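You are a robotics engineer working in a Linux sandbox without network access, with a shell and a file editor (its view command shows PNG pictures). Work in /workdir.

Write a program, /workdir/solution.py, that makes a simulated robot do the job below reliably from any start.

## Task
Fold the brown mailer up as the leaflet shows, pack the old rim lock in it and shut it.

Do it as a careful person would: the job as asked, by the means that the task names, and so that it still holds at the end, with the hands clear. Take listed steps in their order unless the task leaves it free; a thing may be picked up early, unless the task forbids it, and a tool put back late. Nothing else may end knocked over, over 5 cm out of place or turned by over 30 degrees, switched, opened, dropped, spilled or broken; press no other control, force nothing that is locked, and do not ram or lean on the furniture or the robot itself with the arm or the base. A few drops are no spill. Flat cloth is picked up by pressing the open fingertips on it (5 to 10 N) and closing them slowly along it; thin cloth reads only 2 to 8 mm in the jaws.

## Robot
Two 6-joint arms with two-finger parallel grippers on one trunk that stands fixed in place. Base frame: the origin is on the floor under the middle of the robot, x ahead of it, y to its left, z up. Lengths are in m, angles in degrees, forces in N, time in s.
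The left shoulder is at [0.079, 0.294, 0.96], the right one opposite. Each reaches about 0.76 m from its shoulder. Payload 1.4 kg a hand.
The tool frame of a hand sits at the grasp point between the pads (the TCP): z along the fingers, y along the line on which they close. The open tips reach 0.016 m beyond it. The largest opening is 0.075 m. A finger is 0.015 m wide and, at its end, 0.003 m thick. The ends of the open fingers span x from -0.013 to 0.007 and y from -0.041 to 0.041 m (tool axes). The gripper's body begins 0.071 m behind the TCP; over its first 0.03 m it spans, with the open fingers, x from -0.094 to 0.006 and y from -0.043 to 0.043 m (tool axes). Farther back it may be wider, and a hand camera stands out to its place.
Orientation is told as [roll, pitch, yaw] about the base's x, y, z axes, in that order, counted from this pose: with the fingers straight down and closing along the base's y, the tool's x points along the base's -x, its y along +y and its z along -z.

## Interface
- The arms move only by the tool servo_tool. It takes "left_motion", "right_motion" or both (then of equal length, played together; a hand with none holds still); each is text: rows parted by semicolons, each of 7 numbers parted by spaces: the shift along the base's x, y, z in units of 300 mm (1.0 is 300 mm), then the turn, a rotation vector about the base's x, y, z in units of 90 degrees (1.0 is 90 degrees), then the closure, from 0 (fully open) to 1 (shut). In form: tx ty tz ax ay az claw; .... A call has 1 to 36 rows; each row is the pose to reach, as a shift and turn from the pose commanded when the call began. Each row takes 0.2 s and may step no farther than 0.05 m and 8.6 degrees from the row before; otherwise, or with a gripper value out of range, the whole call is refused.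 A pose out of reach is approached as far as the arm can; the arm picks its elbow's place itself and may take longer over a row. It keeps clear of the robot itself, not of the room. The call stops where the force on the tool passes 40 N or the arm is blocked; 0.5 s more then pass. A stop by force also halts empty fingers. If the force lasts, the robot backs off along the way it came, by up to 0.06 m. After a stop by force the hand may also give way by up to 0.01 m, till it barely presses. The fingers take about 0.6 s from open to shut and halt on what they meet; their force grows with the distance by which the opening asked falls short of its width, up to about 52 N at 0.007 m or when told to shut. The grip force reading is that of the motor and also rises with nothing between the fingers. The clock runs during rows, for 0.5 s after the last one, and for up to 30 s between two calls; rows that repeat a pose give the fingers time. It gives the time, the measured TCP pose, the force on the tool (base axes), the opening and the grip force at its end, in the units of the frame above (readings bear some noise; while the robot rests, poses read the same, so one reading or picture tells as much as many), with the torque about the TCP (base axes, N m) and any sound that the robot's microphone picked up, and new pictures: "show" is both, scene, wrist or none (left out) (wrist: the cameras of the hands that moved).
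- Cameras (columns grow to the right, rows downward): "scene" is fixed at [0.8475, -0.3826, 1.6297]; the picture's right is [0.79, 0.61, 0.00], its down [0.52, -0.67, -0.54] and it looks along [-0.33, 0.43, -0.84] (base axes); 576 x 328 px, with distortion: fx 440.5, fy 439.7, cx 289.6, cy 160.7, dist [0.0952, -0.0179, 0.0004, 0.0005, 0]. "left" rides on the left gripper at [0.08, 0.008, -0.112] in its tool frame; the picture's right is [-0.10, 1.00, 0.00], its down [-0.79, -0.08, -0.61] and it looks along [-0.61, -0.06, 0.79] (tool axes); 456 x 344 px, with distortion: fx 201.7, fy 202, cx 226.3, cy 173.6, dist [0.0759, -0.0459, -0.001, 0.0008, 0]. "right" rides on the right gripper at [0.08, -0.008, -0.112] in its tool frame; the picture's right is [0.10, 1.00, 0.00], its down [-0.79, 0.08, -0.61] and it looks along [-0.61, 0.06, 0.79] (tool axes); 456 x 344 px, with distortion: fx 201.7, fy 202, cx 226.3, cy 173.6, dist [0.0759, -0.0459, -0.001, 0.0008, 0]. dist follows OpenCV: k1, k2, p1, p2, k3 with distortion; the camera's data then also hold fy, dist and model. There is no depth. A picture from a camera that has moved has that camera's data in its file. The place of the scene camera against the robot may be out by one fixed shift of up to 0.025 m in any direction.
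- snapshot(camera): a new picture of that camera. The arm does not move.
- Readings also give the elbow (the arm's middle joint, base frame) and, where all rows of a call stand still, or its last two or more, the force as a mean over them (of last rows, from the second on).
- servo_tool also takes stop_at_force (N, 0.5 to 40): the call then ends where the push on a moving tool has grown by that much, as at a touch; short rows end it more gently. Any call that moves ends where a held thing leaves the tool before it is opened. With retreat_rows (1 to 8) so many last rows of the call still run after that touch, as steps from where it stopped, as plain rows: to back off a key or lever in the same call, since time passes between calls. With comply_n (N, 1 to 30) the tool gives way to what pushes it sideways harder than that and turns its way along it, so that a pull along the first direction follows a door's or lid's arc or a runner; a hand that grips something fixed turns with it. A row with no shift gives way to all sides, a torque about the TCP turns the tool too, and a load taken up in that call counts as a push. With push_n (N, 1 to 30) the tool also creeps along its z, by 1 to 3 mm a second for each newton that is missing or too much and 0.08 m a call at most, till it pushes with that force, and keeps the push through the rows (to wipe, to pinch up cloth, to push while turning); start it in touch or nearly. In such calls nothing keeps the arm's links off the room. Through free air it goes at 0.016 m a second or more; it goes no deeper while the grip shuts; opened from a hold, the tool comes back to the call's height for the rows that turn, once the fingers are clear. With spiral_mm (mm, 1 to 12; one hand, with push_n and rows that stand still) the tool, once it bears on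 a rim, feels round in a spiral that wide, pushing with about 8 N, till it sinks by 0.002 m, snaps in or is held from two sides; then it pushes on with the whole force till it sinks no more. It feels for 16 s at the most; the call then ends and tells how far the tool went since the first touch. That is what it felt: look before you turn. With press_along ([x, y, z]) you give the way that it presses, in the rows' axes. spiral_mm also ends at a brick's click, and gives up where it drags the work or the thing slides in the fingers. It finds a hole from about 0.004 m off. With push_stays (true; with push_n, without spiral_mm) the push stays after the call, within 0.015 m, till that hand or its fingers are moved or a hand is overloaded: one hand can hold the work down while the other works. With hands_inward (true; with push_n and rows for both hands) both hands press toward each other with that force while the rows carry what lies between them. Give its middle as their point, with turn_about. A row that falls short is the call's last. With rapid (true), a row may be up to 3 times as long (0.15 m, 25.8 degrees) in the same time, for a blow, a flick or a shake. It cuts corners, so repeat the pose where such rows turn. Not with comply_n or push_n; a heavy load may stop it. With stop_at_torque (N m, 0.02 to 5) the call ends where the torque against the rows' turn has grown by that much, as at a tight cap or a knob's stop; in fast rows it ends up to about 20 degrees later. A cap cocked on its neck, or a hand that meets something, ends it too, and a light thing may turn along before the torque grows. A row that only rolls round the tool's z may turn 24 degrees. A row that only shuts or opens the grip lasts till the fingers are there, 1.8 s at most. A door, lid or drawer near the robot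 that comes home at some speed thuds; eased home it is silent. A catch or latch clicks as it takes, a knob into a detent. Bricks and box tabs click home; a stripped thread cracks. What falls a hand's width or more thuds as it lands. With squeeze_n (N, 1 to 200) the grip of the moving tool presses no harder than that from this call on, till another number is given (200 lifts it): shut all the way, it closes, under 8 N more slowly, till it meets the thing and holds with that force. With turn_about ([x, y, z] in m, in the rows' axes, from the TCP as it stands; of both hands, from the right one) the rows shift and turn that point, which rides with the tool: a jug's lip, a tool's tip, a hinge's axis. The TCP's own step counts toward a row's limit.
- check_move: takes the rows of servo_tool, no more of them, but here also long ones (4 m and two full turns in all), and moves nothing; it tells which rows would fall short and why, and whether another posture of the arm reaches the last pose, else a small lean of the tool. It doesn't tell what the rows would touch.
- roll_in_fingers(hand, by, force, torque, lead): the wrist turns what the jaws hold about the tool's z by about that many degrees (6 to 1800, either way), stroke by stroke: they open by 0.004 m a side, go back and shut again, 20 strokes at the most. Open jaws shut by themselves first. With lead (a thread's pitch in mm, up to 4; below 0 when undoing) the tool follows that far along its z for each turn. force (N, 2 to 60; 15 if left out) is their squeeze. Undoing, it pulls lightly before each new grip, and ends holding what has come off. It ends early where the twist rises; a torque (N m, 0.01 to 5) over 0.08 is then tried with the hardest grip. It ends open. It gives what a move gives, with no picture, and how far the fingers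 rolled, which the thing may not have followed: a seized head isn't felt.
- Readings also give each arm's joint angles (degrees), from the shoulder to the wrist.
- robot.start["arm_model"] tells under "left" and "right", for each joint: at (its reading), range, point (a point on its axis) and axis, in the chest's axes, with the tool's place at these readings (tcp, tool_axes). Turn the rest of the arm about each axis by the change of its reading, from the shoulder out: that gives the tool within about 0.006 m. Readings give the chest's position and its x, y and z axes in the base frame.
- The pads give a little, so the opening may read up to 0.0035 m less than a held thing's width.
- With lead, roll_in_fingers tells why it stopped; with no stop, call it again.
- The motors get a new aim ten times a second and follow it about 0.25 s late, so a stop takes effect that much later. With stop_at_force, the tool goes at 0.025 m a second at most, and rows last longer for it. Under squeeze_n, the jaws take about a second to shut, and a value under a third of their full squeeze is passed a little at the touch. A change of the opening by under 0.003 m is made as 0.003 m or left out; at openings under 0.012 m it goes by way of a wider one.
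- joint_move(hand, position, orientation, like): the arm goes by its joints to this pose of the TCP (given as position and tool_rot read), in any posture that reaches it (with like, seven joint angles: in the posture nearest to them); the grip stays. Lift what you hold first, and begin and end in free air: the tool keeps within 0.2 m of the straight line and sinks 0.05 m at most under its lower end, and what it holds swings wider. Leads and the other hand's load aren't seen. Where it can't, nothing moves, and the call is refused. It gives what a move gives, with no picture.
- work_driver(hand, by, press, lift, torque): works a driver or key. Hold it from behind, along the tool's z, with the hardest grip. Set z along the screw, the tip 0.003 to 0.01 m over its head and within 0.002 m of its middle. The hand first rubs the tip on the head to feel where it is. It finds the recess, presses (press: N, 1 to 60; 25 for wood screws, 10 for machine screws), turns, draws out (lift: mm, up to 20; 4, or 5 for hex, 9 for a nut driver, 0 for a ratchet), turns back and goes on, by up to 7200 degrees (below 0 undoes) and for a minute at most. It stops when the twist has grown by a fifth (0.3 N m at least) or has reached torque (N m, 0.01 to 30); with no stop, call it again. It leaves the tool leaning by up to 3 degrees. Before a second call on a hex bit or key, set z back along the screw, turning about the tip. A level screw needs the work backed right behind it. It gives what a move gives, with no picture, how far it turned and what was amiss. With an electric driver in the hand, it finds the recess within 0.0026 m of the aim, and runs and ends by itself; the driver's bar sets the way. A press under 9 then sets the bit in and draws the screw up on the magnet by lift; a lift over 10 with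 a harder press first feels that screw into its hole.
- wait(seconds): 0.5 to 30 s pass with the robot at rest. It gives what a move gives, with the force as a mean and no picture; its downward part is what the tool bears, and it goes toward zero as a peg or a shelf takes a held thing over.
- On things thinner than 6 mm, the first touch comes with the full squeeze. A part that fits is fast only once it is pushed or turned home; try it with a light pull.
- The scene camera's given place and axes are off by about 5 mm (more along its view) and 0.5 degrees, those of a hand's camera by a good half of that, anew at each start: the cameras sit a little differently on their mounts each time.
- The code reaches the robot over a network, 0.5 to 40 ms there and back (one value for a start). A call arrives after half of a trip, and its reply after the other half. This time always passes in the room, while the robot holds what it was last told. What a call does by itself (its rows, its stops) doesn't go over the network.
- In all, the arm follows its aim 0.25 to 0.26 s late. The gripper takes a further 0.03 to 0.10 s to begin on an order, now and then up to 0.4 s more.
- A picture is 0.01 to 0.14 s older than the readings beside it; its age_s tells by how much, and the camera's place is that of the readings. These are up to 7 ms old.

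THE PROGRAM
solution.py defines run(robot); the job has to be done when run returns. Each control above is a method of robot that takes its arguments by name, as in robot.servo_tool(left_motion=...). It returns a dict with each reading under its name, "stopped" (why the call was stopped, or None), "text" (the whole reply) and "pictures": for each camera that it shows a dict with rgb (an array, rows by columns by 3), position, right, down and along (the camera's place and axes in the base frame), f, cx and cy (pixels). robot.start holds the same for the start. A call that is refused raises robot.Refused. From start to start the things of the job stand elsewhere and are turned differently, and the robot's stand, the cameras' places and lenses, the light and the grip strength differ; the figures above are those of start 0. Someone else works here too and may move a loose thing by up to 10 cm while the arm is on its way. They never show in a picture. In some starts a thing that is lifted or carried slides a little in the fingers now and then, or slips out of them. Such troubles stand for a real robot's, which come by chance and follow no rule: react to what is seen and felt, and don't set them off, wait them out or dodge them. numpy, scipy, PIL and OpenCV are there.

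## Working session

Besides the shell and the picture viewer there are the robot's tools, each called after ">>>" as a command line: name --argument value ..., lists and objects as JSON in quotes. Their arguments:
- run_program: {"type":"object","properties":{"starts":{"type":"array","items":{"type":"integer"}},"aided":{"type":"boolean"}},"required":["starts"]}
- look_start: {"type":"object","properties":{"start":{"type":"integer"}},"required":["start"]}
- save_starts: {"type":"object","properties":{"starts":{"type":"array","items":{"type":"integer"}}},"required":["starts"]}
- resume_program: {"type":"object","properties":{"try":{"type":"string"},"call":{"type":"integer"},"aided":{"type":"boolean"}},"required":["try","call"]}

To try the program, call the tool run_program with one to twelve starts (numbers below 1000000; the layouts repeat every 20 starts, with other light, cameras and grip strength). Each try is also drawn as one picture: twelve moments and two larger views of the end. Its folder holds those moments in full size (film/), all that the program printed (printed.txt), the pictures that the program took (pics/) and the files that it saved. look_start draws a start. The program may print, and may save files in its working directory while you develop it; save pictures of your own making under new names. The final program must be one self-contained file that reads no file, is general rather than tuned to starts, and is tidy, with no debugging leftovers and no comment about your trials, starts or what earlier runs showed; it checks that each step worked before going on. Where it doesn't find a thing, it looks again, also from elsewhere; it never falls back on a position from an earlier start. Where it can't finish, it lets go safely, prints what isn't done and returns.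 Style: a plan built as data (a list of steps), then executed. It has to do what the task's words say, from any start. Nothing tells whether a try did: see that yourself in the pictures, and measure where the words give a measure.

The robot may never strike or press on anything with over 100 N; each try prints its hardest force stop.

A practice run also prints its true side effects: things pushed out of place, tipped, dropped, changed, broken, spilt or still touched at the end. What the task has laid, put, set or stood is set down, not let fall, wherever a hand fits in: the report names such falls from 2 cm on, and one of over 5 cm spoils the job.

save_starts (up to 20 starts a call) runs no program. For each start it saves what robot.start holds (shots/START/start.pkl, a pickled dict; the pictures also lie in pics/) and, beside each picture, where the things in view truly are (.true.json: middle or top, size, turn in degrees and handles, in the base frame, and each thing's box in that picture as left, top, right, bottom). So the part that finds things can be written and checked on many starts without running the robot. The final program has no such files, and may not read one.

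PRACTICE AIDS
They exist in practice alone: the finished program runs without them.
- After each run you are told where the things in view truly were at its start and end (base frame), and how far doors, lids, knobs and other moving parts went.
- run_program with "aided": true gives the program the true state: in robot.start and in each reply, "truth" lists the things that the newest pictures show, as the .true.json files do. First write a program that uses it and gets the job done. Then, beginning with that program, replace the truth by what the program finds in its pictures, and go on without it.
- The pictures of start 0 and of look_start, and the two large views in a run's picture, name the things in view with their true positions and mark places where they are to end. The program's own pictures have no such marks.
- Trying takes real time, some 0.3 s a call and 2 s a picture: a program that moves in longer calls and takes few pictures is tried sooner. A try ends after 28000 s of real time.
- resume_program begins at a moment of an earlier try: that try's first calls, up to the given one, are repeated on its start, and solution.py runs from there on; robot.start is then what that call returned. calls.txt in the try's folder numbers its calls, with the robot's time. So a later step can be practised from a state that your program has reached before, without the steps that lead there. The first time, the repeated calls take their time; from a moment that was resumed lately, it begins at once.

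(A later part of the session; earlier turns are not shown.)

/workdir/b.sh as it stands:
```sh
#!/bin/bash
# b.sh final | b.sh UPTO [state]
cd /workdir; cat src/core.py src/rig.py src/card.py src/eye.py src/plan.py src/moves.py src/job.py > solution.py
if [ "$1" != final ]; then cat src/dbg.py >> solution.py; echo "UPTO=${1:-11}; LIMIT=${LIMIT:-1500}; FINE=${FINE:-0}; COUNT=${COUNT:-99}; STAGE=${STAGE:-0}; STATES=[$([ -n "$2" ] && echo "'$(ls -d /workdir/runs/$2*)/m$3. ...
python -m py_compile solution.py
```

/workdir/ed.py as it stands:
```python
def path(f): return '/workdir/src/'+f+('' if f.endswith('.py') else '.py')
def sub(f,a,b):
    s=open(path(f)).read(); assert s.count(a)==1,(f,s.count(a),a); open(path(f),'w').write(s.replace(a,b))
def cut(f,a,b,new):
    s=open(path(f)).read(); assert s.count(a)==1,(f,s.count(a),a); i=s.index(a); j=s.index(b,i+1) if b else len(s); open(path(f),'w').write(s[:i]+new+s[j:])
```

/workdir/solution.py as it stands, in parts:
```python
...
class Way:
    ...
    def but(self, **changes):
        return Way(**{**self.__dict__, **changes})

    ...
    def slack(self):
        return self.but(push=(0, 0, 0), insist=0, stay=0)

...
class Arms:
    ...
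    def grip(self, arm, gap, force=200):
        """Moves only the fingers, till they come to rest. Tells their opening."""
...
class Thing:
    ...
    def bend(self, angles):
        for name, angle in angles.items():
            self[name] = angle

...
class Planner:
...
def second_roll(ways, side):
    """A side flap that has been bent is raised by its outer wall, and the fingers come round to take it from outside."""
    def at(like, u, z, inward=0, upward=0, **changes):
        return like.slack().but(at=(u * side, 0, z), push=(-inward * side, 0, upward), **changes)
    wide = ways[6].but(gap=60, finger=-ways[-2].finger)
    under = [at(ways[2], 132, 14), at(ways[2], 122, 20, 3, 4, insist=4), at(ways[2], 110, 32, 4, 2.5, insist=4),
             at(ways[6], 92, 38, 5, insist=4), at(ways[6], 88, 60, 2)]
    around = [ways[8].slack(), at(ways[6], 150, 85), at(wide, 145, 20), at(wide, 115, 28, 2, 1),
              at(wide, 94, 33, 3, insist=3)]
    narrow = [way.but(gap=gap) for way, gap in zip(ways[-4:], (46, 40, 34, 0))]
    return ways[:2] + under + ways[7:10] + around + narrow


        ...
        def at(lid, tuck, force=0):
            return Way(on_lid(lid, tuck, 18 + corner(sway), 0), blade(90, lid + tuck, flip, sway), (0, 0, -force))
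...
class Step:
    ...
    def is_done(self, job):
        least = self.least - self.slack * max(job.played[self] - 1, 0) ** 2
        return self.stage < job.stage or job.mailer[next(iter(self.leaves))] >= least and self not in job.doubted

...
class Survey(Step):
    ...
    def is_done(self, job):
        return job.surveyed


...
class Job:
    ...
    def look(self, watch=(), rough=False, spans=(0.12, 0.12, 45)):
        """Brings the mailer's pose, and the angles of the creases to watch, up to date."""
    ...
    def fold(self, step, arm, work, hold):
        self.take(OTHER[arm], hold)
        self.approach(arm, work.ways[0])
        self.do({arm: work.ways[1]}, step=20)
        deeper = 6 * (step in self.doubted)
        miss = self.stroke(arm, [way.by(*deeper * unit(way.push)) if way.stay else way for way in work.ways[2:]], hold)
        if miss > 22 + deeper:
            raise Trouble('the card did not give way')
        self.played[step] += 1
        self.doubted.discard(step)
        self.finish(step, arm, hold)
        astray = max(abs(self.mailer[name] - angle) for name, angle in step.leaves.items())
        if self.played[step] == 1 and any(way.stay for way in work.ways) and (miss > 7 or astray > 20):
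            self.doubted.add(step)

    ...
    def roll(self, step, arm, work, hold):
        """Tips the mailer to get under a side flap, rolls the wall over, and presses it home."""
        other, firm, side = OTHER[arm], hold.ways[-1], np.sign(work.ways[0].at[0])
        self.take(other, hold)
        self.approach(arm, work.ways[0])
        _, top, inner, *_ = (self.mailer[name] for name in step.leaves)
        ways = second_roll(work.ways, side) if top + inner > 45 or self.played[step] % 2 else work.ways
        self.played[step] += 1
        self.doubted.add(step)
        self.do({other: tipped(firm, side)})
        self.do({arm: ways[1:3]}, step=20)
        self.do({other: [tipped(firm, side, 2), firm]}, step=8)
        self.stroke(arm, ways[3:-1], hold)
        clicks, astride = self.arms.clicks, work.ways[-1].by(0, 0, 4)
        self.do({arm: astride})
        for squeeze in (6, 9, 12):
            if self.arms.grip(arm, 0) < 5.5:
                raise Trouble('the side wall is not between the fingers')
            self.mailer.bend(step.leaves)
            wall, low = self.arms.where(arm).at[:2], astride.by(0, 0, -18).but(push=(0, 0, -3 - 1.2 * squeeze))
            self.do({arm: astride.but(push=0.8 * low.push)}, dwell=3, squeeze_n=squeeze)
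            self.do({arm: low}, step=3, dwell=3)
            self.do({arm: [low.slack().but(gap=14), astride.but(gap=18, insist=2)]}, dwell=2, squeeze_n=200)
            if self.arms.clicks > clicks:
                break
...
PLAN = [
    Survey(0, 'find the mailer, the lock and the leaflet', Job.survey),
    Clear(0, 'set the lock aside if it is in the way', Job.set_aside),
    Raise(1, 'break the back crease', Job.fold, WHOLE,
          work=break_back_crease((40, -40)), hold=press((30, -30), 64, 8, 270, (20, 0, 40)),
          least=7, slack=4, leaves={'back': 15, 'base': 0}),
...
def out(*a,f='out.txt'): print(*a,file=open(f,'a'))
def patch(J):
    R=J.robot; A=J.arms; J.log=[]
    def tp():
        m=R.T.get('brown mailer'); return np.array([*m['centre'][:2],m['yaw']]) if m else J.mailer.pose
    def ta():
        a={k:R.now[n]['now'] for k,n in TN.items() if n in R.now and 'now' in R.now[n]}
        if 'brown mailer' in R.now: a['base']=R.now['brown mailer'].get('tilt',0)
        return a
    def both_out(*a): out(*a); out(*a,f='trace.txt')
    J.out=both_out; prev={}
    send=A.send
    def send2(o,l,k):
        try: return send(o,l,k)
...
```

>>> resume_program --try "112_start501" --call 380 --aided true

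```text
start 501: the program ran to its end; ended at 935 s after 292 calls; force stops 0; side effects: none; picture: runs/115_start501/film.png
truly, at the start (base frame, m): brown mailer middle [0.336, 0.317, 0.741], turned -9.0 degrees; old rim lock middle [0.599, 0.351, 0.75], turned -3.0 degrees; brown mailer inside top [0.336, 0.321, 0.743], turned -9.0 degrees; brown mailer left back ear middle [0.242, 0.405, 0.741], turned to 0.0 degrees (shut 90.0, open 0.0); brown mailer back wall middle [0.347, 0.39, 0.741], turned to -0.0 degrees (shut 90.0, open 0.0); brown mailer left outer wall middle [0.225, 0.334, 0.741], turned to -0.0 degrees (shut 90.0, open 0.0); brown mailer left lid wing middle [0.265, 0.476, 0.741], turned to 0.0 degrees (shut 90.0, open 0.0); brown mailer left wall top middle [0.198, 0.338, 0.741], turned to -0.0 degrees (shut 90.0, open 0.0); brown mailer lid middle [0.358, 0.461, 0.741], turned to -0.0 degrees (shut 90.0, open 0.0); brown mailer left inner wall middle [0.171, 0.342, 0.741], turned to 0.0 degrees (shut 90.0, open 0.0); brown mailer left front ear middle [0.22, 0.262, 0.741], turned to -0.0 degrees (shut 90.0, open 0.0); brown mailer front wall middle [0.325, 0.245, 0.741], turned to 0.0 degrees (shut 90.0, open 0.0); brown mailer tuck flap middle [0.368, 0.529, 0.741], turned to -0.0 degrees (shut 90.0, open 0.0); brown mailer right back ear middle [0.451, 0.373, 0.741], turned to 0.0 degrees (shut 90.0, open 0.0); brown mailer right lid wing middle [0.451, 0.448, 0.741], turned to 0.0 degrees (shut 90.0, open 0.0); brown mailer right outer wall middle [0.447, 0.301, 0.741], turned to -0.0 degrees (shut 90.0, open 0.0)
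truly, at the end (base frame, m): brown mailer middle [0.434, 0.257, 0.741], turned -79.0 degrees; old rim lock middle [0.599, 0.351, 0.75], turned -3.0 degrees; brown mailer inside top [0.438, 0.258, 0.743], turned -79.0 degrees; brown mailer left wall top middle [0.417, 0.34, 0.789], turned to 94.2 degrees (shut 90.0, open 0.0); brown mailer left lid wing middle [0.485, 0.363, 0.833], turned to -1.1 degrees (shut 90.0, open 0.0); brown mailer front wall middle [0.386, 0.247, 0.765], turned to 90.8 degrees (shut 90.0, open 0.0); brown mailer left inner wall middle [0.418, 0.337, 0.766], turned to 84.9 degrees (shut 90.0, open 0.0); brown mailer lid middle [0.503, 0.271, 0.833], turned to -25.1 degrees (shut 90.0, open 0.0); brown mailer left outer wall middle [0.416, 0.344, 0.766], turned to 89.4 degrees (shut 90.0, open 0.0); brown mailer tuck flap middle [0.532, 0.277, 0.894], turned to -0.7 degrees (shut 90.0, open 0.0); brown mailer back wall middle [0.483, 0.267, 0.766], turned to 89.4 degrees (shut 90.0, open 0.0); brown mailer right wall top middle [0.451, 0.173, 0.79], turned to 89.1 degrees (shut 90.0, open 0.0); brown mailer right inner wall middle [0.45, 0.177, 0.766], turned to 90.1 degrees (shut 90.0, open 0.0); brown mailer right lid wing middle [0.522, 0.179, 0.834], turned to 0.0 degrees (shut 90.0, open 0.0); brown mailer right outer wall middle [0.451, 0.17, 0.766], turned to 89.4 degrees (shut 90.0, open 0.0); mailer leaflet middle [0.368, 0.658, 0.873], turned -4.0 degrees
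truly, parts that move: brown mailer left back ear turns from 90 (shut) to 0 (open) degrees: 0 at the start, 0 to 107.1 on the way, 89.4 at the end; brown mailer back wall turns from 90 (shut) to 0 (open) degrees: -0 at the start, -0 to 89.4 on the way, 89.4 at the end; brown mailer left outer wall turns from 90 (shut) to 0 (open) degrees: -0 at the start, -0 to 91.3 on the way, 89.4 at the end; brown mailer left lid wing turns from 90 (shut) to 0 (open) degrees: 0 at the start, -1.2 to 0 on the way, -1.1 at the end; brown mailer left wall top turns from 90 (shut) to 0 (open) degrees: -0 at the start, -0.1 to 98.6 on the way, 94.2 at the end; brown mailer lid turns from 90 (shut) to 0 (open) degrees: -0 at the start, -25.3 to -0 on the way, -25.1 at the end; brown mailer left inner wall turns from 90 (shut) to 0 (open) degrees: 0 at the start, -0.3 to 112.3 on the way, 84.9 at the end; brown mailer left front ear turns from 90 (shut) to 0 (open) degrees: -0 at the start, -0 to 106.9 on the way, 89.4 at the end
roll the left side wall over: the side wall is not between the fingers
roll the left side wall over: the side wall is not between the fingers
```

```bash
cd /workdir && cat runs/115*/trace.txt | grep -v '^    [0-9]* lock' | sed -E 's/\|l\(-?[0-9]+ -5[0-9] 1[0-9]\) e\([^)]*\) w2//' | cut -c1-130 | head -130
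```

```text
MARK 473 t591 stage 5
 > roll the right side wall over: right m9 opt 5/10
  474 t594 box(391 257 -89) |l(-45 -54 90) e(-1 1 0) w75 fr=69 ba=82 li=-25 lfe=90 lbe=86 rfe=90 rbe=88
   look 477 err(2 0 0) cov0.99 
  478 t597 box(391 257 -89) |l(-41 -55 14) e(1 -1 -1) w75 
  479 t598 box(391 257 -89) |l(-41 -55 14) e(1 -1 -1) w75 
  480 t601 box(386 257 -89)  fr=90
  481 t602 box(386 257 -89)  
  482 t603 box(386 257 -89)  
  483 t606 box(386 257 -89) |r(239 -9 76) e(2 1 -4) w0 
   look 486 err(1 0 0) cov0.99 
  487 t610 box(387 260 -90) |l(-43 -51 25) e(0 0 0) w2 lo=10 tilt=12
  488 t611 box(387 260 -90) |r(221 -14 19) e(1 -1 -1) w0 
  489 t612 box(395 280 -89) |r(186 -9 -6) e(30 1 -20) w0 tilt=9
  490 t613 box(395 275 -88)  lo=1 ro=13 rt=12 ri=10 tilt=1
  491 t614 box(394 275 -88)  
  492 t616 box(395 277 -87) |r(134 -10 29) e(-9 5 9) w0  fr=88 ro=29 rt=39 ri=13
  493 t616 box(395 277 -87) |r(134 -10 29) e(-9 5 9) w0 
  494 t617 box(395 277 -87) |r(133 -10 30) e(-10 5 10) w0 ro=31
  495 t618 box(395 277 -87) |r(133 -10 30) e(-9 5 10) w0 
  496 t618 box(395 277 -87) |r(134 -10 29) e(-9 5 9) w0 
  497 t619 box(395 277 -87) |r(121 -11 44) e(-10 4 12) w0  ro=53 rt=20 ri=7
  498 t620 box(395 277 -87) |r(122 -11 42) e(-9 3 10) w0 
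  499 t621 box(395 277 -87) |r(123 -13 40) e(-8 1 8) w0 ro=50 rt=23
  500 t622 box(395 277 -87) |r(124 -14 39) e(-7 0 7) w0 
  501 t622 box(395 277 -87) |r(125 -14 38) e(-6 0 6) w0 
  502 t623 box(395 277 -87) |r(111 -16 38) e(-2 -2 0) w0  ro=63 rt=18
  503 t624 box(395 277 -87) |r(111 -16 38) e(-2 -2 0) w0 
  504 t625 box(395 277 -87) |r(113 -17 49) e(5 -4 -11) w0  
  505 t626 box(395 276 -87) |r(108 -14 87) e(-1 -1 -1) w0  ro=66 rt=23
  506 t627 box(395 276 -87) |r(84 -16 87) e(-8 -3 2) w0  ro=80 rt=28 ri=10
  507 t628 box(395 276 -87) |r(79 -16 66) e(2 -4 -6) w30  rbe=90 ro=90 rt=35
  508 t629 box(395 276 -87) |r(98 -15 75) e(6 -2 -9) w0  rbe=88 ro=78 rt=21 ri=6
  509 t631 box(395 276 -87) |r(171 -16 84) e(1 -1 -1) w0  ro=43 rt=18
  510 t632 box(395 276 -87) |r(166 -14 23) e(1 2 3) w60  ro=65
  511 t633 box(395 276 -87) |r(140 -13 29) e(5 1 1) w60  rbe=91 ro=91 rt=26
  512 t634 box(397 280 -86) |r(138 -13 31) e(20 4 -2) w60 |l(-41 -52 12) e(-18 7 -3) w3 rfe=115 rbe=99 rt=38
  513 t635 box(397 281 -86) |r(136 -13 31) e(17 5 -2) w59 rt=41
  514 t636 box(397 281 -86) |r(136 -13 31) e(17 5 -2) w59 
  515 t636 box(397 281 -86) |r(136 -13 31) e(17 5 -2) w59 
  516 t637 box(397 281 -86) |r(136 -13 31) e(17 5 -2) w59 
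  517 t638 box(397 281 -86) |r(86 -8 57) e(12 8 4) w46  rfe=109 rbe=97 rt=33
  518 t639 box(397 281 -86) |r(87 -7 57) e(9 8 21) w40  rfe=105
  519 t640 box(397 281 -86) |r(89 -5 57) e(4 11 37) w34  rfe=101 rbe=94
   stroke miss 18
  520 t641 box(397 281 -86) |r(106 -5 57) e(-4 13 29) w0 rfe=91 rbe=88 ro=72 ri=10
  521 t642 box(397 281 -86) |r(106 -5 57) e(-4 13 29) w0 
TROUBLE 521 the side wall is not between the fingers
  522 t642 box(397 281 -86)  |r(107 -3 60) e(1 1 2) w0 
  523 t643 box(397 281 -86) |r(108 -4 59) e(1 0 -1) w0 rt=29
  524 t644 box(397 281 -86) |r(108 -4 59) e(2 0 -1) w0 
  525 t645 box(397 281 -86) |r(108 -27 77) e(2 -3 -4) w0 ro=68 rt=23 ri=7
  526 t646 box(397 281 -86) |r(108 -27 138) e(2 -3 -3) w0 ro=51 rt=20
  527 t647 box(397 281 -86)  
  528 t648 box(397 281 -86) 7 fr=71
  529 t649 box(398 282 -87) |l(-51 -54 41) e(1 -1 0) w27 
  530 t650 box(399 282 -87) |l(-52 -54 102) e(0 0 2) w27 
  531 t654 box(399 282 -87) |l(-114 -64 210) e(0 0 0) w75 
  532 t657 box(399 282 -87) |r(171 -74 290) e(0 0 -2) w75 
MARK 532 t657 stage 5
   look 535 err(0 0 0) cov0.99 rt 34/20
   lock 538 True cov0.66 (-7 2 0)
  539 t668 box(399 282 -87) |r(202 -62 251) e(0 1 -1) w75 
  540 t671 box(399 282 -87) |l(26 -54 89) e(1 0 -1) w75 
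   look 543 err(1 0 0) cov1.00 rt 28/20
  544 t674 box(399 282 -87) |l(26 -56 14) e(0 -1 -1) w75 
  545 t675 box(399 282 -87) |l(26 -56 14) e(0 -1 -1) w75 
  546 t678 box(398 281 -88)  fr=89
  547 t679 box(398 281 -88)  
  548 t680 box(398 281 -88)  
  549 t681 box(408 233 -91) |l(26 -50 20) e(0 1 1) w2 fr=86 tilt=3
  550 t682 box(408 233 -91) |l(26 -50 21) e(0 1 1) w2 
  551 t683 box(408 233 -91) |l(26 -51 20) e(0 0 0) w75 fr=69 tilt=0
  552 t684 box(408 233 -91) |l(27 -51 90) e(1 0 0) w75 
  553 t687 box(408 233 -91) |l(-49 -12 198) e(-1 0 0) w75 
   look 556 err(0 0 0) cov1.00 
 carried left(25 -54 15) 2 to(412 232 -91) miss(-4 1 0)
 > roll the right side wall over: right m18 opt 5/10
  557 t692 box(408 233 -91) |l(-45 -55 88) e(-2 0 -2) w75 
   look 560 err(1 0 0) cov1.00 
  561 t695 box(408 233 -91) |l(-44 -57 14) e(-1 -3 -1) w75 
  562 t695 box(408 233 -91) |l(-43 -57 14) e(-1 -3 -1) w75 
  563 t699 box(402 232 -91)  fr=89
  564 t700 box(402 232 -91)  
  565 t701 box(402 232 -91)  
  566 t704 box(402 232 -91) |r(237 -8 80) e(2 -1 0) w0 
   look 569 err(0 0 1) cov1.00 
  570 t707 box(403 235 -91) |l(-46 -50 25) e(-1 -1 0) w2 lo=10 tilt=12
  571 t708 box(403 235 -91) |r(219 -15 19) e(0 -1 -1) w0 
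  572 t709 box(403 235 -91) |r(167 -14 14) e(0 0 -1) w0 
  573 t710 box(405 234 -91)  lo=2 tilt=2
  574 t711 box(403 235 -91)  tilt=0
  575 t712 box(403 235 -91) |r(149 4 38) e(-8 3 8) w0  
  576 t713 box(403 235 -91) |r(130 3 58) e(-10 2 9) w0  
  577 t714 box(403 235 -91) |r(111 2 70) e(-6 1 6) w0  ro=68
  578 t715 box(403 235 -91) |r(106 -2 88) e(-5 -3 2) w0  ro=70
  579 t716 box(403 235 -91) |r(86 -1 93) e(-6 -1 5) w0  ro=80 rt=24
  580 t717 box(403 235 -91) |r(67 -6 85) e(-9 -6 1) w0  rbe=90 ro=90 rt=30 ri=10
  581 t718 box(403 235 -91) |r(54 -6 74) e(-6 -6 2) w31  rt=46 ri=16
  582 t719 box(403 235 -91) |r(53 -4 48) e(0 -4 -5) w52  ro=88 rt=86
  583 t720 box(403 235 -91) |r(65 -5 28) e(8 -4 -8) w52  rt=91 ri=53
  584 t721 box(403 235 -91) |r(70 -2 17) e(7 -2 -3) w52  ri=71
   stroke miss 0
  585 t722 box(402 230 -91) |r(86 -1 21) e(2 -2 -7) w8 ro=90 rt=68 ri=112
  586 t722 box(402 230 -91) |r(86 -1 21) e(2 -2 -7) w8 
  587 t724 box(402 230 -91) |r(86 -5 18) e(2 -6 -10) w9 
  588 t727 box(402 230 -91) |r(86 -5 5) e(2 -6 -5) w9 ba=88 rt=81 ri=100
    588 heard: click
  589 t729 box(402 230 -91) |r(86 -2 21) e(3 -3 -7) w18 
  590 t730 box(402 230 -91) |r(81 1 29) e(-2 -1 1) w18 
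  591 t731 box(402 230 -91) |r(82 -1 67) e(0 0 -2) w25 
  592 t733 box(402 230 -91) |r(81 -1 66) e(-1 0 0) w0 
  593 t734 box(402 230 -91) |r(82 -2 57) e(0 -1 6) w0 
  594 t736 box(402 230 -91) |r(82 -4 52) e(-1 -3 1) w0 rt=89 ri=90
  595 t737 box(402 230 -91) |r(82 0 56) e(0 1 5) w0 
  596 t738 box(402 230 -91) |r(84 -3 89) e(1 -2 -2) w0 
  597 t741 box(402 230 -91) |r(127 -23 228) e(0 -1 0) w75 
  598 t742 box(402 230 -91)  
  599 t744 box(402 230 -91) |l(-44 -51 12) e(1 0 0) w75 
  600 t745 box(402 230 -91) |l(-46 -48 91) e(0 1 1) w75 
  601 t748 box(402 230 -91) |l(-105 -24 174) e(-1 -1 1) w75 
   look 604 err(1 0 0) cov0.99 
MARK 604 t748 stage 5
 > roll the left side wall over: left m11 opt 4/5
  605 t753 box(402 230 -91) |l(-143 -63 216) e(0 -1 1) w75 
  606 t756 box(402 230 -91) |r(27 -56 90) e(1 -1 0) w75 
   look 609 err(-1 0 0) cov1.00 
  610 t759 box(402 230 -91) |r(25 -56 15) e(1 -1 0) w75 
  611 t759 box(402 230 -91) |r(25 -56 15) e(1 -1 0) w75 
  612 t762 box(396 231 -91) |r(27 -50 9) e(2 -1 -6) w2 
```

```bash
cd /workdir && cat runs/115*/trace.txt | grep -v '^    [0-9]* lock' | sed -E 's/\|r\(-?[0-9]+ -[45][0-9] [0-9]+\) e\([^)]*\) w2//' | cut -c1-120 | sed -n '131,400p' | grep -E "MARK|>|TROUBLE|heard|look|END|reach"; cat > a_.py <<'E'
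from ed import *
sub('job',"""        ways = second_roll(work.ways, side) if top + inner > 45 or self.played[step] % 2 else work.ways
""","""        ways = second_roll(work.ways, side) if (top + inner > 45) != (self.played[step] % 3 == 2) else work.ways
""")
sub('job','''        """Tips the mailer to get under a side flap, rolls the wall over, and presses it home."""
''','''        """Tips the mailer to get under a side flap, rolls the wall over, and presses it home.

        How the flap is taken depends on whether it looks bent. Every third try goes against its looks."""
''')
sub('dbg',"    patch(J)\n    try:\n","""    patch(J)
    try:
        if globals().get('BELIEF'):
            s=[s for s in PLAN if s.stage==5][1]; J.mailer.bend({k:90 for k in list(s.leaves)[:3]}); J.doubted.add(s); J.played[s]=1; J.look([n for t in PLAN if t.stage==5 and not t.is_done(J) for n in t.leaves],spans=(.2,.2,80))
""")
E
python a_.py; STAGE=5 FINE=1 COUNT=3 LIMIT=2600 ./b.sh 5 113_start501 468 && echo "BELIEF=1" >> solution.py
```

```text
   look 618 err(1 -1 0) cov1.00 
TROUBLE 656 the side wall is not between the fingers
MARK 667 t820 stage 5
   look 670 err(2 0 0) cov0.99 
   look 678 err(2 0 -1) cov1.00 
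   look 691 err(0 0 0) cov0.99 
 > roll the left side wall over: left m14 opt 3/16
   look 696 err(0 0 0) cov1.00 li 10/1
   look 705 err(2 0 0) cov0.99 li 11/1
    745 heard: click
   look 760 err(0 0 0) cov1.00 
MARK 760 t935 stage 7
END t935 real780 ['pack the lock', 'fold the left wing in'] li-25 tu-1 lw-1 rw0
```

>>> resume_program --try "112_start501" --call 415 --aided true

```text
start 501: the program ran to its end; ended at 836 s after 164 calls; force stops 0; side effects: none; picture: runs/116_start501/film.png
truly, at the start (base frame, m): brown mailer middle [0.336, 0.317, 0.741], turned -9.0 degrees; old rim lock middle [0.599, 0.351, 0.75], turned -3.0 degrees; brown mailer inside top [0.336, 0.321, 0.743], turned -9.0 degrees; brown mailer left back ear middle [0.242, 0.405, 0.741], turned to 0.0 degrees (shut 90.0, open 0.0); brown mailer back wall middle [0.347, 0.39, 0.741], turned to -0.0 degrees (shut 90.0, open 0.0); brown mailer left outer wall middle [0.225, 0.334, 0.741], turned to -0.0 degrees (shut 90.0, open 0.0); brown mailer left lid wing middle [0.265, 0.476, 0.741], turned to 0.0 degrees (shut 90.0, open 0.0); brown mailer left wall top middle [0.198, 0.338, 0.741], turned to -0.0 degrees (shut 90.0, open 0.0); brown mailer lid middle [0.358, 0.461, 0.741], turned to -0.0 degrees (shut 90.0, open 0.0); brown mailer left inner wall middle [0.171, 0.342, 0.741], turned to 0.0 degrees (shut 90.0, open 0.0); brown mailer left front ear middle [0.22, 0.262, 0.741], turned to -0.0 degrees (shut 90.0, open 0.0); brown mailer front wall middle [0.325, 0.245, 0.741], turned to 0.0 degrees (shut 90.0, open 0.0); brown mailer tuck flap middle [0.368, 0.529, 0.741], turned to -0.0 degrees (shut 90.0, open 0.0); brown mailer right back ear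 middle [0.451, 0.373, 0.741], turned to 0.0 degrees (shut 90.0, open 0.0); brown mailer right lid wing middle [0.451, 0.448, 0.741], turned to 0.0 degrees (shut 90.0, open 0.0); brown mailer right outer wall middle [0.447, 0.301, 0.741], turned to -0.0 degrees (shut 90.0, open 0.0)
truly, at the end (base frame, m): brown mailer middle [0.409, 0.236, 0.741], turned -88.0 degrees; old rim lock middle [0.599, 0.351, 0.75], turned -3.0 degrees; brown mailer inside top [0.413, 0.236, 0.743], turned -88.0 degrees; brown mailer left wall top middle [0.406, 0.321, 0.789], turned to 94.8 degrees (shut 90.0, open 0.0); brown mailer left lid wing middle [0.477, 0.332, 0.833], turned to -1.1 degrees (shut 90.0, open 0.0); brown mailer tuck flap middle [0.509, 0.239, 0.894], turned to -0.7 degrees (shut 90.0, open 0.0); brown mailer lid middle [0.48, 0.238, 0.833], turned to -25.1 degrees (shut 90.0, open 0.0); brown mailer left inner wall middle [0.406, 0.317, 0.766], turned to 84.4 degrees (shut 90.0, open 0.0); brown mailer left outer wall middle [0.406, 0.324, 0.766], turned to 89.4 degrees (shut 90.0, open 0.0); brown mailer front wall middle [0.36, 0.234, 0.765], turned to 90.2 degrees (shut 90.0, open 0.0); brown mailer right lid wing middle [0.484, 0.144, 0.834], turned to 0.0 degrees (shut 90.0, open 0.0); brown mailer right wall top middle [0.412, 0.15, 0.79], turned to 79.3 degrees (shut 90.0, open 0.0); brown mailer back wall middle [0.459, 0.237, 0.766], turned to 89.4 degrees (shut 90.0, open 0.0); brown mailer right outer wall middle [0.412, 0.147, 0.766], turned to 89.5 degrees (shut 90.0, open 0.0); brown mailer right inner wall middle [0.412, 0.154, 0.768], turned to 99.7 degrees (shut 90.0, open 0.0); mailer leaflet middle [0.368, 0.658, 0.873], turned -4.0 degrees
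truly, parts that move: brown mailer left back ear turns from 90 (shut) to 0 (open) degrees: 0 at the start, 0 to 90.1 on the way, 89.4 at the end; brown mailer back wall turns from 90 (shut) to 0 (open) degrees: -0 at the start, -0 to 89.4 on the way, 89.4 at the end; brown mailer left outer wall turns from 90 (shut) to 0 (open) degrees: -0 at the start, -0 to 90.5 on the way, 89.4 at the end; brown mailer left lid wing turns from 90 (shut) to 0 (open) degrees: 0 at the start, -1.2 to 0 on the way, -1.1 at the end; brown mailer left wall top turns from 90 (shut) to 0 (open) degrees: -0 at the start, -0.1 to 98.4 on the way, 94.8 at the end; brown mailer lid turns from 90 (shut) to 0 (open) degrees: -0 at the start, -25.2 to -0 on the way, -25.1 at the end; brown mailer left inner wall turns from 90 (shut) to 0 (open) degrees: 0 at the start, -0.3 to 110.8 on the way, 84.4 at the end; brown mailer left front ear turns from 90 (shut) to 0 (open) degrees: -0 at the start, -0 to 90.4 on the way, 89.4 at the end
```

```bash
cd /workdir && cat runs/116*/trace.txt | grep -v '^    [0-9]* lock' | sed -E 's/\|l\(-?[0-9]+ -5[0-9] 1[0-9]\) e\([^)]*\) w2//' | cut -c1-130 | head -90; cat runs/116*/out.txt | tail -20
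```

```text
   look 476 err(2 0 0) cov0.99 ro 85/51 rt 90/44 ri 90/64
MARK 476 t639 stage 5
   lock 479 True cov0.65 (-6 1 0)
  480 t652 box(388 257 -91) |r(206 -49 248) e(1 0 -2) w75 fr=69 li=-25 lfe=90 lbe=86 rfe=89 rt=44 ri=64
  481 t655 box(388 257 -91) |l(26 -55 89) e(-1 -1 -1) w75 ba=84 rbe=88 ro=51
   look 484 err(3 0 0) cov1.00 ro 83/51 rt 90/44 ri 90/64
  485 t658 box(388 257 -91) |l(27 -56 15) e(-1 -1 0) w75 
  486 t659 box(388 257 -91) |l(27 -56 15) e(-1 -1 0) w75 
  487 t662 box(385 256 -92)  fr=90
  488 t662 box(385 256 -92)  
  489 t663 box(385 256 -92)  
  490 t664 box(422 238 -87) |l(26 -50 20) e(-1 1 1) w2 fr=86 tilt=3
  491 t665 box(422 238 -87) |l(26 -50 21) e(0 0 1) w2 
  492 t666 box(423 238 -87) |l(26 -51 20) e(0 0 1) w75 fr=69 tilt=0
  493 t668 box(423 238 -87) |l(27 -52 90) e(0 0 0) w75 
  494 t671 box(423 238 -87) |l(-52 -23 194) e(-1 0 0) w75 
   look 497 err(1 0 0) cov1.00 ri 90/64
 carried left(25 -54 15) 2 to(426 236 -87) miss(-3 2 0)
 > roll the right side wall over: right m25 opt 5/10
  498 t675 box(423 238 -87) |l(-44 -57 88) e(0 -3 -2) w75 
   look 501 err(1 -1 0) cov0.99 ro 87/51 ri 90/64
  502 t678 box(423 238 -87) |l(-43 -57 14) e(-1 -2 -1) w75 
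  503 t679 box(423 238 -87) |l(-43 -57 14) e(0 -2 -1) w75 
  504 t682 box(418 237 -88)  fr=90
  505 t683 box(418 237 -88)  
  506 t684 box(418 237 -88)  
  507 t687 box(418 237 -88) |r(237 -8 77) e(1 -1 -3) w0 
   look 510 err(0 0 1) cov1.00 ro 91/51 rt 90/44 ri 90/64
  511 t690 box(418 240 -88) |l(-45 -51 25) e(-1 0 0) w2 lo=10 tilt=13
  512 t692 box(418 240 -88) |r(219 -12 19) e(1 0 -1) w0 
  513 t693 box(418 240 -88) |r(135 2 14) e(-1 0 0) w0 
  514 t694 box(420 239 -88)  lo=2 tilt=2
  515 t695 box(417 240 -87)  tilt=0
  516 t696 box(417 240 -87) |r(101 7 42) e(-25 7 22) w0  ro=76
  517 t697 box(417 240 -87) |r(105 8 40) e(-20 8 20) w0 ro=71
  518 t698 box(417 240 -87) |r(113 6 33) e(-13 5 13) w0 ro=60
  519 t698 box(417 240 -87) |r(114 5 32) e(-12 5 12) w0 
  520 t699 box(417 240 -87) |r(114 5 31) e(-11 5 11) w0 
  521 t700 box(417 240 -87) |r(102 1 42) e(-12 0 10) w0  ro=74
  522 t701 box(417 240 -87) |r(104 1 40) e(-10 1 8) w0 ro=72
  523 t702 box(417 240 -87) |r(106 2 40) e(-8 1 8) w0 ro=70
  524 t702 box(417 240 -87) |r(106 1 39) e(-8 1 7) w0 
  525 t703 box(417 240 -87) |r(106 2 39) e(-7 1 7) w0 
  526 t704 box(417 240 -87) |r(91 -2 39) e(-4 -2 1) w0  rbe=90 ro=90
  527 t705 box(417 240 -87) |r(92 -2 39) e(-4 -2 1) w0 
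  528 t705 box(417 240 -87) |r(92 -1 39) e(-4 -2 1) w0 
  529 t706 box(417 240 -87) |r(93 -1 38) e(-3 -2 0) w0 
  530 t707 box(417 240 -87) |r(93 -1 38) e(-2 -2 0) w0 
  531 t708 box(417 240 -87) |r(92 -4 53) e(0 -5 -7) w0  
  532 t709 box(417 240 -87) |r(85 0 94) e(-7 -1 6) w0  ro=52
  533 t710 box(417 240 -87) |r(65 -8 85) e(-11 -9 0) w0  
  534 t711 box(417 240 -87) |r(59 -10 66) e(-2 -10 -7) w30  ro=45 rt=50 ri=73
  535 t712 box(417 240 -87) |r(78 -6 79) e(2 -6 -6) w0  ro=47 rt=44 ri=64
  536 t713 box(417 240 -87) |r(155 0 82) e(2 0 -3) w0  
  537 t715 box(417 240 -87) |r(146 1 23) e(-2 0 3) w60  ro=54 rt=51 ri=68
  538 t716 box(417 240 -87) |r(104 3 40) e(-14 3 12) w60  ro=68 rt=44 ri=64
  539 t717 box(417 240 -87) |r(89 2 43) e(-8 1 10) w60  ro=90
  540 t718 box(417 240 -87) |r(90 2 40) e(-8 2 7) w60 
  541 t718 box(417 240 -87) |r(91 1 37) e(-6 1 4) w60 ro=88
  542 t719 box(417 240 -87) |r(94 1 35) e(-4 0 2) w60 ro=84
  543 t720 box(417 240 -87) |r(95 0 33) e(-2 -1 0) w60 ro=80
  544 t721 box(417 240 -87) |r(58 -4 47) e(4 -5 -6) w46  ro=72 rt=48 ri=73
  545 t722 box(417 240 -87) |r(58 -2 42) e(0 -3 6) w40  ba=86 rbe=104 ro=82 rt=39 ri=84
  546 t723 box(417 239 -87) |r(71 -2 10) e(9 -2 -10) w34  rbe=89 ro=89 rt=70 ri=98
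    546 stopped in row 2 (right hand): the held thing left the tool; the commanded pose is now the
  547 t724 box(416 239 -88) |r(78 -2 8) e(16 -5 -12) w34  ri=105
   stroke miss 5
  548 t725 box(417 238 -88) |r(87 -2 13) e(0 -4 -15) w8 ri=112
  549 t726 box(417 238 -88) |r(87 -2 13) e(0 -4 -15) w8 
  550 t728 box(416 238 -88) |r(88 -4 10) e(1 -7 -18) w9 
  551 t730 box(416 238 -88) |r(88 -4 5) e(1 -7 -5) w9 rt=76 ri=104
  552 t732 box(416 238 -88) |r(91 -1 18) e(5 -4 -10) w19 rt=74
  553 t733 box(416 238 -88) |r(88 2 31) e(2 -1 3) w19 
  554 t734 box(416 238 -88) |r(86 4 34) e(-1 1 6) w19 
  555 t735 box(416 238 -88) |r(87 5 32) e(1 2 4) w19 
  556 t736 box(416 238 -88) |r(88 4 30) e(2 1 2) w19 
  557 t737 box(416 237 -88) |r(86 4 30) e(0 1 2) w9 ri=107
  558 t738 box(416 237 -88) |r(86 4 30) e(0 1 2) w9 
  559 t740 box(416 237 -88) |r(87 1 26) e(1 -2 -2) w9 
  560 t742 box(416 237 -88) |r(87 1 7) e(2 -2 -3) w9 ba=89 rt=82 ri=99
    560 heard: click
  561 t744 box(416 237 -88) |r(90 2 19) e(5 -2 -9) w19 rt=80
  562 t745 box(416 237 -88) |r(86 4 32) e(1 1 4) w19 
  563 t746 box(416 237 -88) |r(87 3 32) e(2 0 4) w19 
  564 t748 box(416 237 -88) |r(86 4 33) e(1 0 5) w19 
  565 t749 box(416 237 -88) |r(86 4 32) e(1 0 4) w19 
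  566 t750 box(416 237 -88) |r(89 3 66) e(6 -2 -3) w24 
  567 t752 box(416 237 -88) |r(87 4 69) e(4 0 0) w24 
  568 t753 box(416 237 -88) |r(84 5 73) e(1 1 4) w24 
  569 t754 box(416 237 -88) |r(84 5 72) e(1 0 3) w24 
MARK 476 t639 stage 5
   lock 479 True cov0.65 (-6 1 0)
    480 lock at (599 351 750) -3.0
   look 484 err(3 0 0) cov1.00 ro 83/51 rt 90/44 ri 90/64
   look 497 err(1 0 0) cov1.00 ri 90/64
 carried left(25 -54 15) 2 to(426 236 -87) miss(-3 2 0)
 > roll the right side wall over: right m25 opt 5/10
   look 501 err(1 -1 0) cov0.99 ro 87/51 ri 90/64
   look 510 err(0 0 1) cov1.00 ro 91/51 rt 90/44 ri 90/64
    546 stopped in row 2 (right hand): the held thing left the tool; the commanded pose is now the
    560 heard: click
   look 585 err(1 0 0) cov1.00 rt 90/79 ri 90/100
MARK 585 t774 stage 5
 > roll the left side wall over: left m15 opt 4/8
   look 589 err(0 0 0) cov1.00 rt 90/79 ri 90/100
   look 598 err(1 0 0) cov1.00 rt 90/79 ri 90/100
    617 heard: click
   look 632 err(2 0 0) cov1.00 rt 90/79 ri 90/100
MARK 632 t836 stage 7
END t836 real403 ['pack the lock', 'fold the left wing in'] li-25 tu-1 lw-1 rt79 ri100 rw0
```

```bash
cd /workdir && cat runs/116*/trace.txt | grep -v '^    [0-9]* lock' | cut -c1-130 | sed -n '90,104p'; grep -h END runs/1[01]*/out.txt | cut -c1-110 | tail -50 | awk '{$2="";$3="";print}' | sort | uniq -c | sort -rn | head -20
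```

```text
  569 t754 box(416 237 -88) |r(84 5 72) e(1 0 3) w24 
  570 t756 box(416 237 -88) |r(83 5 72) e(0 1 3) w24 
  571 t757 box(416 237 -88) |r(88 4 64) e(5 -1 -2) w0 
  572 t759 box(416 237 -88) |r(88 4 57) e(5 -1 6) w0 
  573 t760 box(416 237 -88) |r(87 2 53) e(4 -3 2) w0 
  574 t762 box(416 237 -88) |r(87 4 57) e(4 0 6) w0 
  575 t763 box(416 237 -88) |r(91 4 83) e(8 0 -8) w0 
  576 t766 box(416 237 -88) |r(199 -26 264) e(6 -3 -1) w75 
  578 t768 box(416 237 -88) |l(-43 -50 14) e(2 1 1) w2 
  579 t769 box(416 237 -88) |l(-46 -51 12) e(-1 0 0) w75 
  580 t771 box(416 237 -88) |l(-44 -50 91) e(-1 -2 1) w75 
  581 t774 box(416 237 -88) |l(-105 -19 172) e(-1 -2 0) w75 
   look 585 err(1 0 0) cov1.00 rt 90/79 ri 90/100
MARK 585 t774 stage 5
 > roll the left side wall over: left m15 opt 4/8
     38 END   []
      2 END   [] lw97
      1 END   [] lw96
      1 END   ['pack the lock', 'fold the left wing in'] li-30 tu-1 lw-0 rw0
      1 END   ['pack the lock', 'fold the left wing in'] li-25 tu-1 lw-1 rw0
      1 END   ['pack the lock', 'fold the left wing in'] li-25 tu-1 lw-1 rt82 ri97 rw0
      1 END   ['pack the lock', 'fold the left wing in'] li-25 tu-1 lw-1 rt79 ri100 rw0
      1 END   ['pack the lock', 'fold the left wing in'] li-24 tu0 lw-1 rw-0
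      1 END   ['pack the lock', 'fold the left wing in'] li-20 tu1 lw-1 rw-1
      1 END   ['pack the lock', 'fold the left wing in'] li-16 tu-1 lw-1 rw-0
      1 END   ['fold the left wing in', 'fold the tuck flap'] li-8 tu0
      1 END   ['fold the left wing in', 'fold the right wing in'] li-34 tu-0 rw-1
```

```bash
cd /workdir && STAGE=5 FINE=1 COUNT=4 LIMIT=2600 ./b.sh 5 113_start501 468 && echo "BELIEF=1" >> solution.py
```

```text
(no output)
```

>>> resume_program --try "112_start501" --call 560 --aided true

```text
start 501: the program ran to its end; ended at 969 s after 99 calls; force stops 0; side effects: none; picture: runs/117_start501/film.png
truly, at the start (base frame, m): brown mailer middle [0.336, 0.317, 0.741], turned -9.0 degrees; old rim lock middle [0.599, 0.351, 0.75], turned -3.0 degrees; brown mailer inside top [0.336, 0.321, 0.743], turned -9.0 degrees; brown mailer left back ear middle [0.242, 0.405, 0.741], turned to 0.0 degrees (shut 90.0, open 0.0); brown mailer back wall middle [0.347, 0.39, 0.741], turned to -0.0 degrees (shut 90.0, open 0.0); brown mailer left outer wall middle [0.225, 0.334, 0.741], turned to -0.0 degrees (shut 90.0, open 0.0); brown mailer left lid wing middle [0.265, 0.476, 0.741], turned to 0.0 degrees (shut 90.0, open 0.0); brown mailer left wall top middle [0.198, 0.338, 0.741], turned to -0.0 degrees (shut 90.0, open 0.0); brown mailer lid middle [0.358, 0.461, 0.741], turned to -0.0 degrees (shut 90.0, open 0.0); brown mailer left inner wall middle [0.171, 0.342, 0.741], turned to 0.0 degrees (shut 90.0, open 0.0); brown mailer left front ear middle [0.22, 0.262, 0.741], turned to -0.0 degrees (shut 90.0, open 0.0); brown mailer front wall middle [0.325, 0.245, 0.741], turned to 0.0 degrees (shut 90.0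, open 0.0); brown mailer tuck flap middle [0.368, 0.529, 0.741], turned to -0.0 degrees (shut 90.0, open 0.0); brown mailer right back ear middle [0.451, 0.373, 0.741], turned to 0.0 degrees (shut 90.0, open 0.0); brown mailer right lid wing middle [0.451, 0.448, 0.741], turned to 0.0 degrees (shut 90.0, open 0.0); brown mailer right outer wall middle [0.447, 0.301, 0.741], turned to -0.0 degrees (shut 90.0, open 0.0)
truly, at the end (base frame, m): brown mailer middle [0.405, 0.209, 0.741], turned -99.0 degrees; old rim lock middle [0.599, 0.351, 0.75], turned -3.0 degrees; brown mailer inside top [0.409, 0.208, 0.743], turned -99.0 degrees; brown mailer left lid wing middle [0.487, 0.292, 0.834], turned to -1.1 degrees (shut 90.0, open 0.0); brown mailer left wall top middle [0.418, 0.293, 0.789], turned to 94.7 degrees (shut 90.0, open 0.0); brown mailer right lid wing middle [0.458, 0.106, 0.834], turned to 0.0 degrees (shut 90.0, open 0.0); brown mailer left outer wall middle [0.418, 0.296, 0.766], turned to 89.4 degrees (shut 90.0, open 0.0); brown mailer left inner wall middle [0.417, 0.289, 0.766], turned to 84.5 degrees (shut 90.0, open 0.0); brown mailer tuck flap middle [0.5, 0.194, 0.895], turned to -0.7 degrees (shut 90.0, open 0.0); brown mailer lid middle [0.472, 0.199, 0.833], turned to -25.0 degrees (shut 90.0, open 0.0); brown mailer right inner wall middle [0.388, 0.098, 0.798], turned to 74.6 degrees (shut 90.0, open 0.0); brown mailer front wall middle [0.356, 0.216, 0.765], turned to 90.0 degrees (shut 90.0, open 0.0); brown mailer right wall top middle [0.386, 0.085, 0.777], turned to 12.9 degrees (shut 90.0, open 0.0); brown mailer back wall middle [0.453, 0.202, 0.766], turned to 91.0 degrees (shut 90.0, open 0.0); brown mailer right front ear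 middle [0.364, 0.129, 0.764], turned to 88.5 degrees (shut 90.0, open 0.0); brown mailer right outer wall middle [0.389, 0.104, 0.758], turned to 43.4 degrees (shut 90.0, open 0.0)
truly, parts that move: brown mailer left back ear turns from 90 (shut) to 0 (open) degrees: 0 at the start, 0 to 89.5 on the way, 89.4 at the end; brown mailer back wall turns from 90 (shut) to 0 (open) degrees: -0 at the start, -0 to 91.7 on the way, 91 at the end; brown mailer left outer wall turns from 90 (shut) to 0 (open) degrees: -0 at the start, -0 to 90 on the way, 89.4 at the end; brown mailer left lid wing turns from 90 (shut) to 0 (open) degrees: 0 at the start, -1.1 to 0 on the way, -1.1 at the end; brown mailer left wall top turns from 90 (shut) to 0 (open) degrees: -0 at the start, -0 to 98 on the way, 94.7 at the end; brown mailer lid turns from 90 (shut) to 0 (open) degrees: -0 at the start, -25.1 to -0 on the way, -25 at the end; brown mailer left inner wall turns from 90 (shut) to 0 (open) degrees: 0 at the start, 0 to 110.9 on the way, 84.5 at the end; brown mailer left front ear turns from 90 (shut) to 0 (open) degrees: -0 at the start, -0 to 90.2 on the way, 89.4 at the end
```

```bash
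cd /workdir && cat runs/117*/trace.txt | grep -v '^    [0-9]* lock' | sed -E 's/\|l\(-?[0-9]+ -5[0-9] 1[0-9]\) e\([^)]*\) w2//' | grep -E "=|MARK|>|TROUBLE|heard|look|END|reach" | cut -c1-130 | head -70
```

```text
   look 476 err(2 1 0) cov0.99 ro 97/-7 ri 90/53
MARK 476 t859 stage 5
 > roll the right side wall over: right m18 opt 3/10
  477 t866 box(414 224 -94) |l(-44 -54 89) e(-2 0 -1) w75 fr=89 ba=88 li=-25 lo=89 lt=95 li=84 rfe=91 rbe=88 ro=-7 ri=53
   look 480 err(0 -1 -1) cov0.99 li -17/-25 ro 97/-7 ri 90/53
  481 t868 box(414 224 -94) |l(-45 -56 14) e(0 -1 -1) w75 rt=34
   look 489 err(-1 0 1) cov1.00 ro 93/-7 rt 90/34 ri 90/53
  490 t880 box(407 227 -96) |l(-46 -51 23) e(-1 -2 -2) w2 lbe=89 tilt=12
  493 t884 box(408 225 -95) |l(-45 -49 16) e(-1 0 0) w2 ro=16 rt=36 tilt=2
  494 t885 box(406 227 -95) |l(-45 -49 11) e(-3 -2 -4) w2 ro=20 tilt=0
  495 t886 box(408 231 -93) |r(124 1 30) e(-5 7 10) w0  ro=42 rt=45
  496 t886 box(408 231 -93) |r(116 2 36) e(-14 8 16) w0 ro=56
  498 t888 box(408 231 -93) |r(119 1 33) e(-11 7 13) w0 ro=52
  499 t889 box(408 231 -93) |r(122 -1 30) e(-7 5 10) w0 ro=46
  500 t890 box(407 231 -94) |r(110 0 40) e(-8 3 8) w0  ro=65
  503 t892 box(407 231 -94) |r(113 -1 37) e(-5 2 5) w0 ro=61
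  505 t894 box(407 231 -94) |r(98 -6 35) e(-2 -4 -3) w0  ro=80
  510 t898 box(407 231 -94) |r(96 -5 56) e(1 -2 -4) w0  ro=83
  511 t898 box(407 231 -94) |r(91 -2 94) e(-6 1 6) w0  ro=39
  513 t900 box(407 230 -94) |r(61 -9 66) e(-2 -8 -6) w29  ro=26 ri=66
  514 t901 box(407 230 -94) |r(79 -6 80) e(-1 -4 -4) w0  ro=28 ri=64
  516 t904 box(407 230 -94) |r(151 -5 22) e(-1 -1 2) w60  ro=36 rt=51 ri=72
  517 t906 box(407 230 -94) |r(110 -1 38) e(-12 2 10) w60  ro=61 rt=44 ri=64
  518 t906 box(407 230 -94) |r(91 -1 41) e(-10 1 8) w60  ro=88
  520 t908 box(407 230 -94) |r(93 -1 39) e(-7 1 6) w60 ro=85
  521 t909 box(407 230 -94) |r(97 -3 36) e(-4 0 3) w60 ro=79
  522 t909 box(407 230 -94) |r(99 -3 34) e(-2 0 1) w60 ro=75
  523 t911 box(407 230 -94) |r(58 -3 46) e(1 -2 -8) w46  rbe=94 ro=68 rt=16 ri=106
  525 t913 box(407 230 -94) |r(57 -3 39) e(-3 -2 3) w44  ba=92 rbe=115 ro=78 rt=-4 ri=124
  526 t914 box(408 230 -94) |r(57 -4 39) e(-10 -1 19) w44  rbe=121 ro=83 tilt=2
  527 t915 box(408 230 -94) |r(73 -2 37) e(-19 2 9) w44 rt=-7
  529 t917 box(407 230 -94) |r(75 -3 32) e(-17 0 4) w45 rbe=117 rt=3 ri=117 tilt=0
  530 t920 box(407 229 -95) |r(77 -4 3) e(-13 -3 -7) w45 rbe=89 ro=77 rt=19 ri=106
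  531 t921 box(406 222 -95) |r(75 -2 13) e(-9 -1 -15) w43 rt=0 ri=123 tilt=2
  532 t922 box(405 217 -95) |r(74 -2 17) e(-4 -2 -11) w43 rfe=88
  534 t925 box(405 217 -95) |r(74 -2 18) e(-4 -2 -10) w42 tilt=4
  537 t929 box(404 217 -95) |r(76 -5 11) e(-2 -6 -17) w43 rt=5 ri=120 tilt=2
  538 t931 box(404 221 -96) |r(77 -5 2) e(-5 -8 -8) w43 ro=80 tilt=0
  539 t933 box(405 219 -95) |r(75 -3 12) e(-5 -3 -16) w43 rt=1 ri=123 tilt=2
  545 t940 box(404 217 -96) |r(76 -5 6) e(-2 -8 -22) w43 rt=4 ri=120
  546 t943 box(404 219 -96) |r(77 -7 1) e(-4 -9 -9) w43 tilt=0
  547 t945 box(404 216 -95) |r(74 -4 14) e(-3 -5 -14) w43 rt=1 ri=123 tilt=2
  552 t951 box(403 207 -96) |r(68 -4 44) e(4 -4 -25) w42 ro=76 rt=-3 tilt=12
  553 t953 box(403 205 -96) |r(66 -5 48) e(5 -4 -21) w42 ri=125
  555 t955 box(403 205 -96) |r(66 -5 50) e(5 -4 -19) w42 tilt=14
  557 t958 box(402 201 -96) |r(66 -5 55) e(9 -5 -36) w42 rt=-6 tilt=16
  558 t961 box(402 201 -96) |r(121 -12 229) e(4 -2 -3) w75 rt=13 ri=75
  561 t964 box(405 203 -96) |l(-45 -54 21) e(3 -2 1) w75 ro=44 tilt=0
   look 567 err(2 0 0) cov0.99 ro 90/43 rt 90/13 ri 90/75
MARK 567 t969 stage 7
END t969 real189 ['pack the lock', 'fold the left wing in'] li-25 tu-1 lw-1 ro43 rt13 ri75 rw0
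```

```bash
cd /workdir && cat > a_.py <<'E'
from ed import *
sub('moves','''and the fingers come round to take it from outside."""''','''and the fingers come round to take it from outside.

    One finger then keeps that wall upright while the other turns the inner wall down."""''')
sub('moves',"wide = ways[6].but(gap=60, finger=-ways[-2].finger)","wide = ways[6].but(gap=68, finger=-ways[-2].finger)")
sub('moves',"""    around = [ways[8].slack(), at(ways[6], 150, 85), at(wide, 145, 20), at(wide, 115, 28, 2, 1),
              at(wide, 94, 33, 3, insist=3)]
    narrow = [way.but(gap=gap) for way, gap in zip(ways[-4:], (46, 40, 34, 0))]
    return ways[:2] + under + ways[7:10] + around + narrow
""","""    around = [ways[8].slack(), at(ways[6], 150, 85), at(wide, 150, 22), at(wide, 115, 30, 2, 1), at(wide, 91, 35, 4)]
    narrow = [at(way, 90, z, 4, -2, gap=gap, finger=wide.finger)
              for way, z, gap in zip(ways[-4:], (33, 27, 20), (54, 48, 42))]
    return ways[:2] + under + ways[7:10] + around + narrow + ways[-1:]
""")
sub('job',"            if self.arms.grip(arm, 0) < 5.5:","            if not 5.5 < self.arms.grip(arm, 0) < 16:")
sub('job',"""        self.doubted.discard(step)
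        top = astride""","""        if self.arms.clicks > clicks or self.played[step] > 2:
            self.doubted.discard(step)
        top = astride""")
E
python a_.py; grep -h -B4 "heard: click" runs/1[01]*/trace.txt | grep -o " w[0-9]*" | sort | uniq -c | sort -rn | head -12;  STAGE=5 FINE=1 COUNT=4 LIMIT=2600 ./b.sh 5 113_start501 468 && echo "BELIEF=1" >> solution.py
```

```text
    232  w9
    204  w8
     24  w10
      4  w2
      2  w0
      1  w51
      1  w30
```

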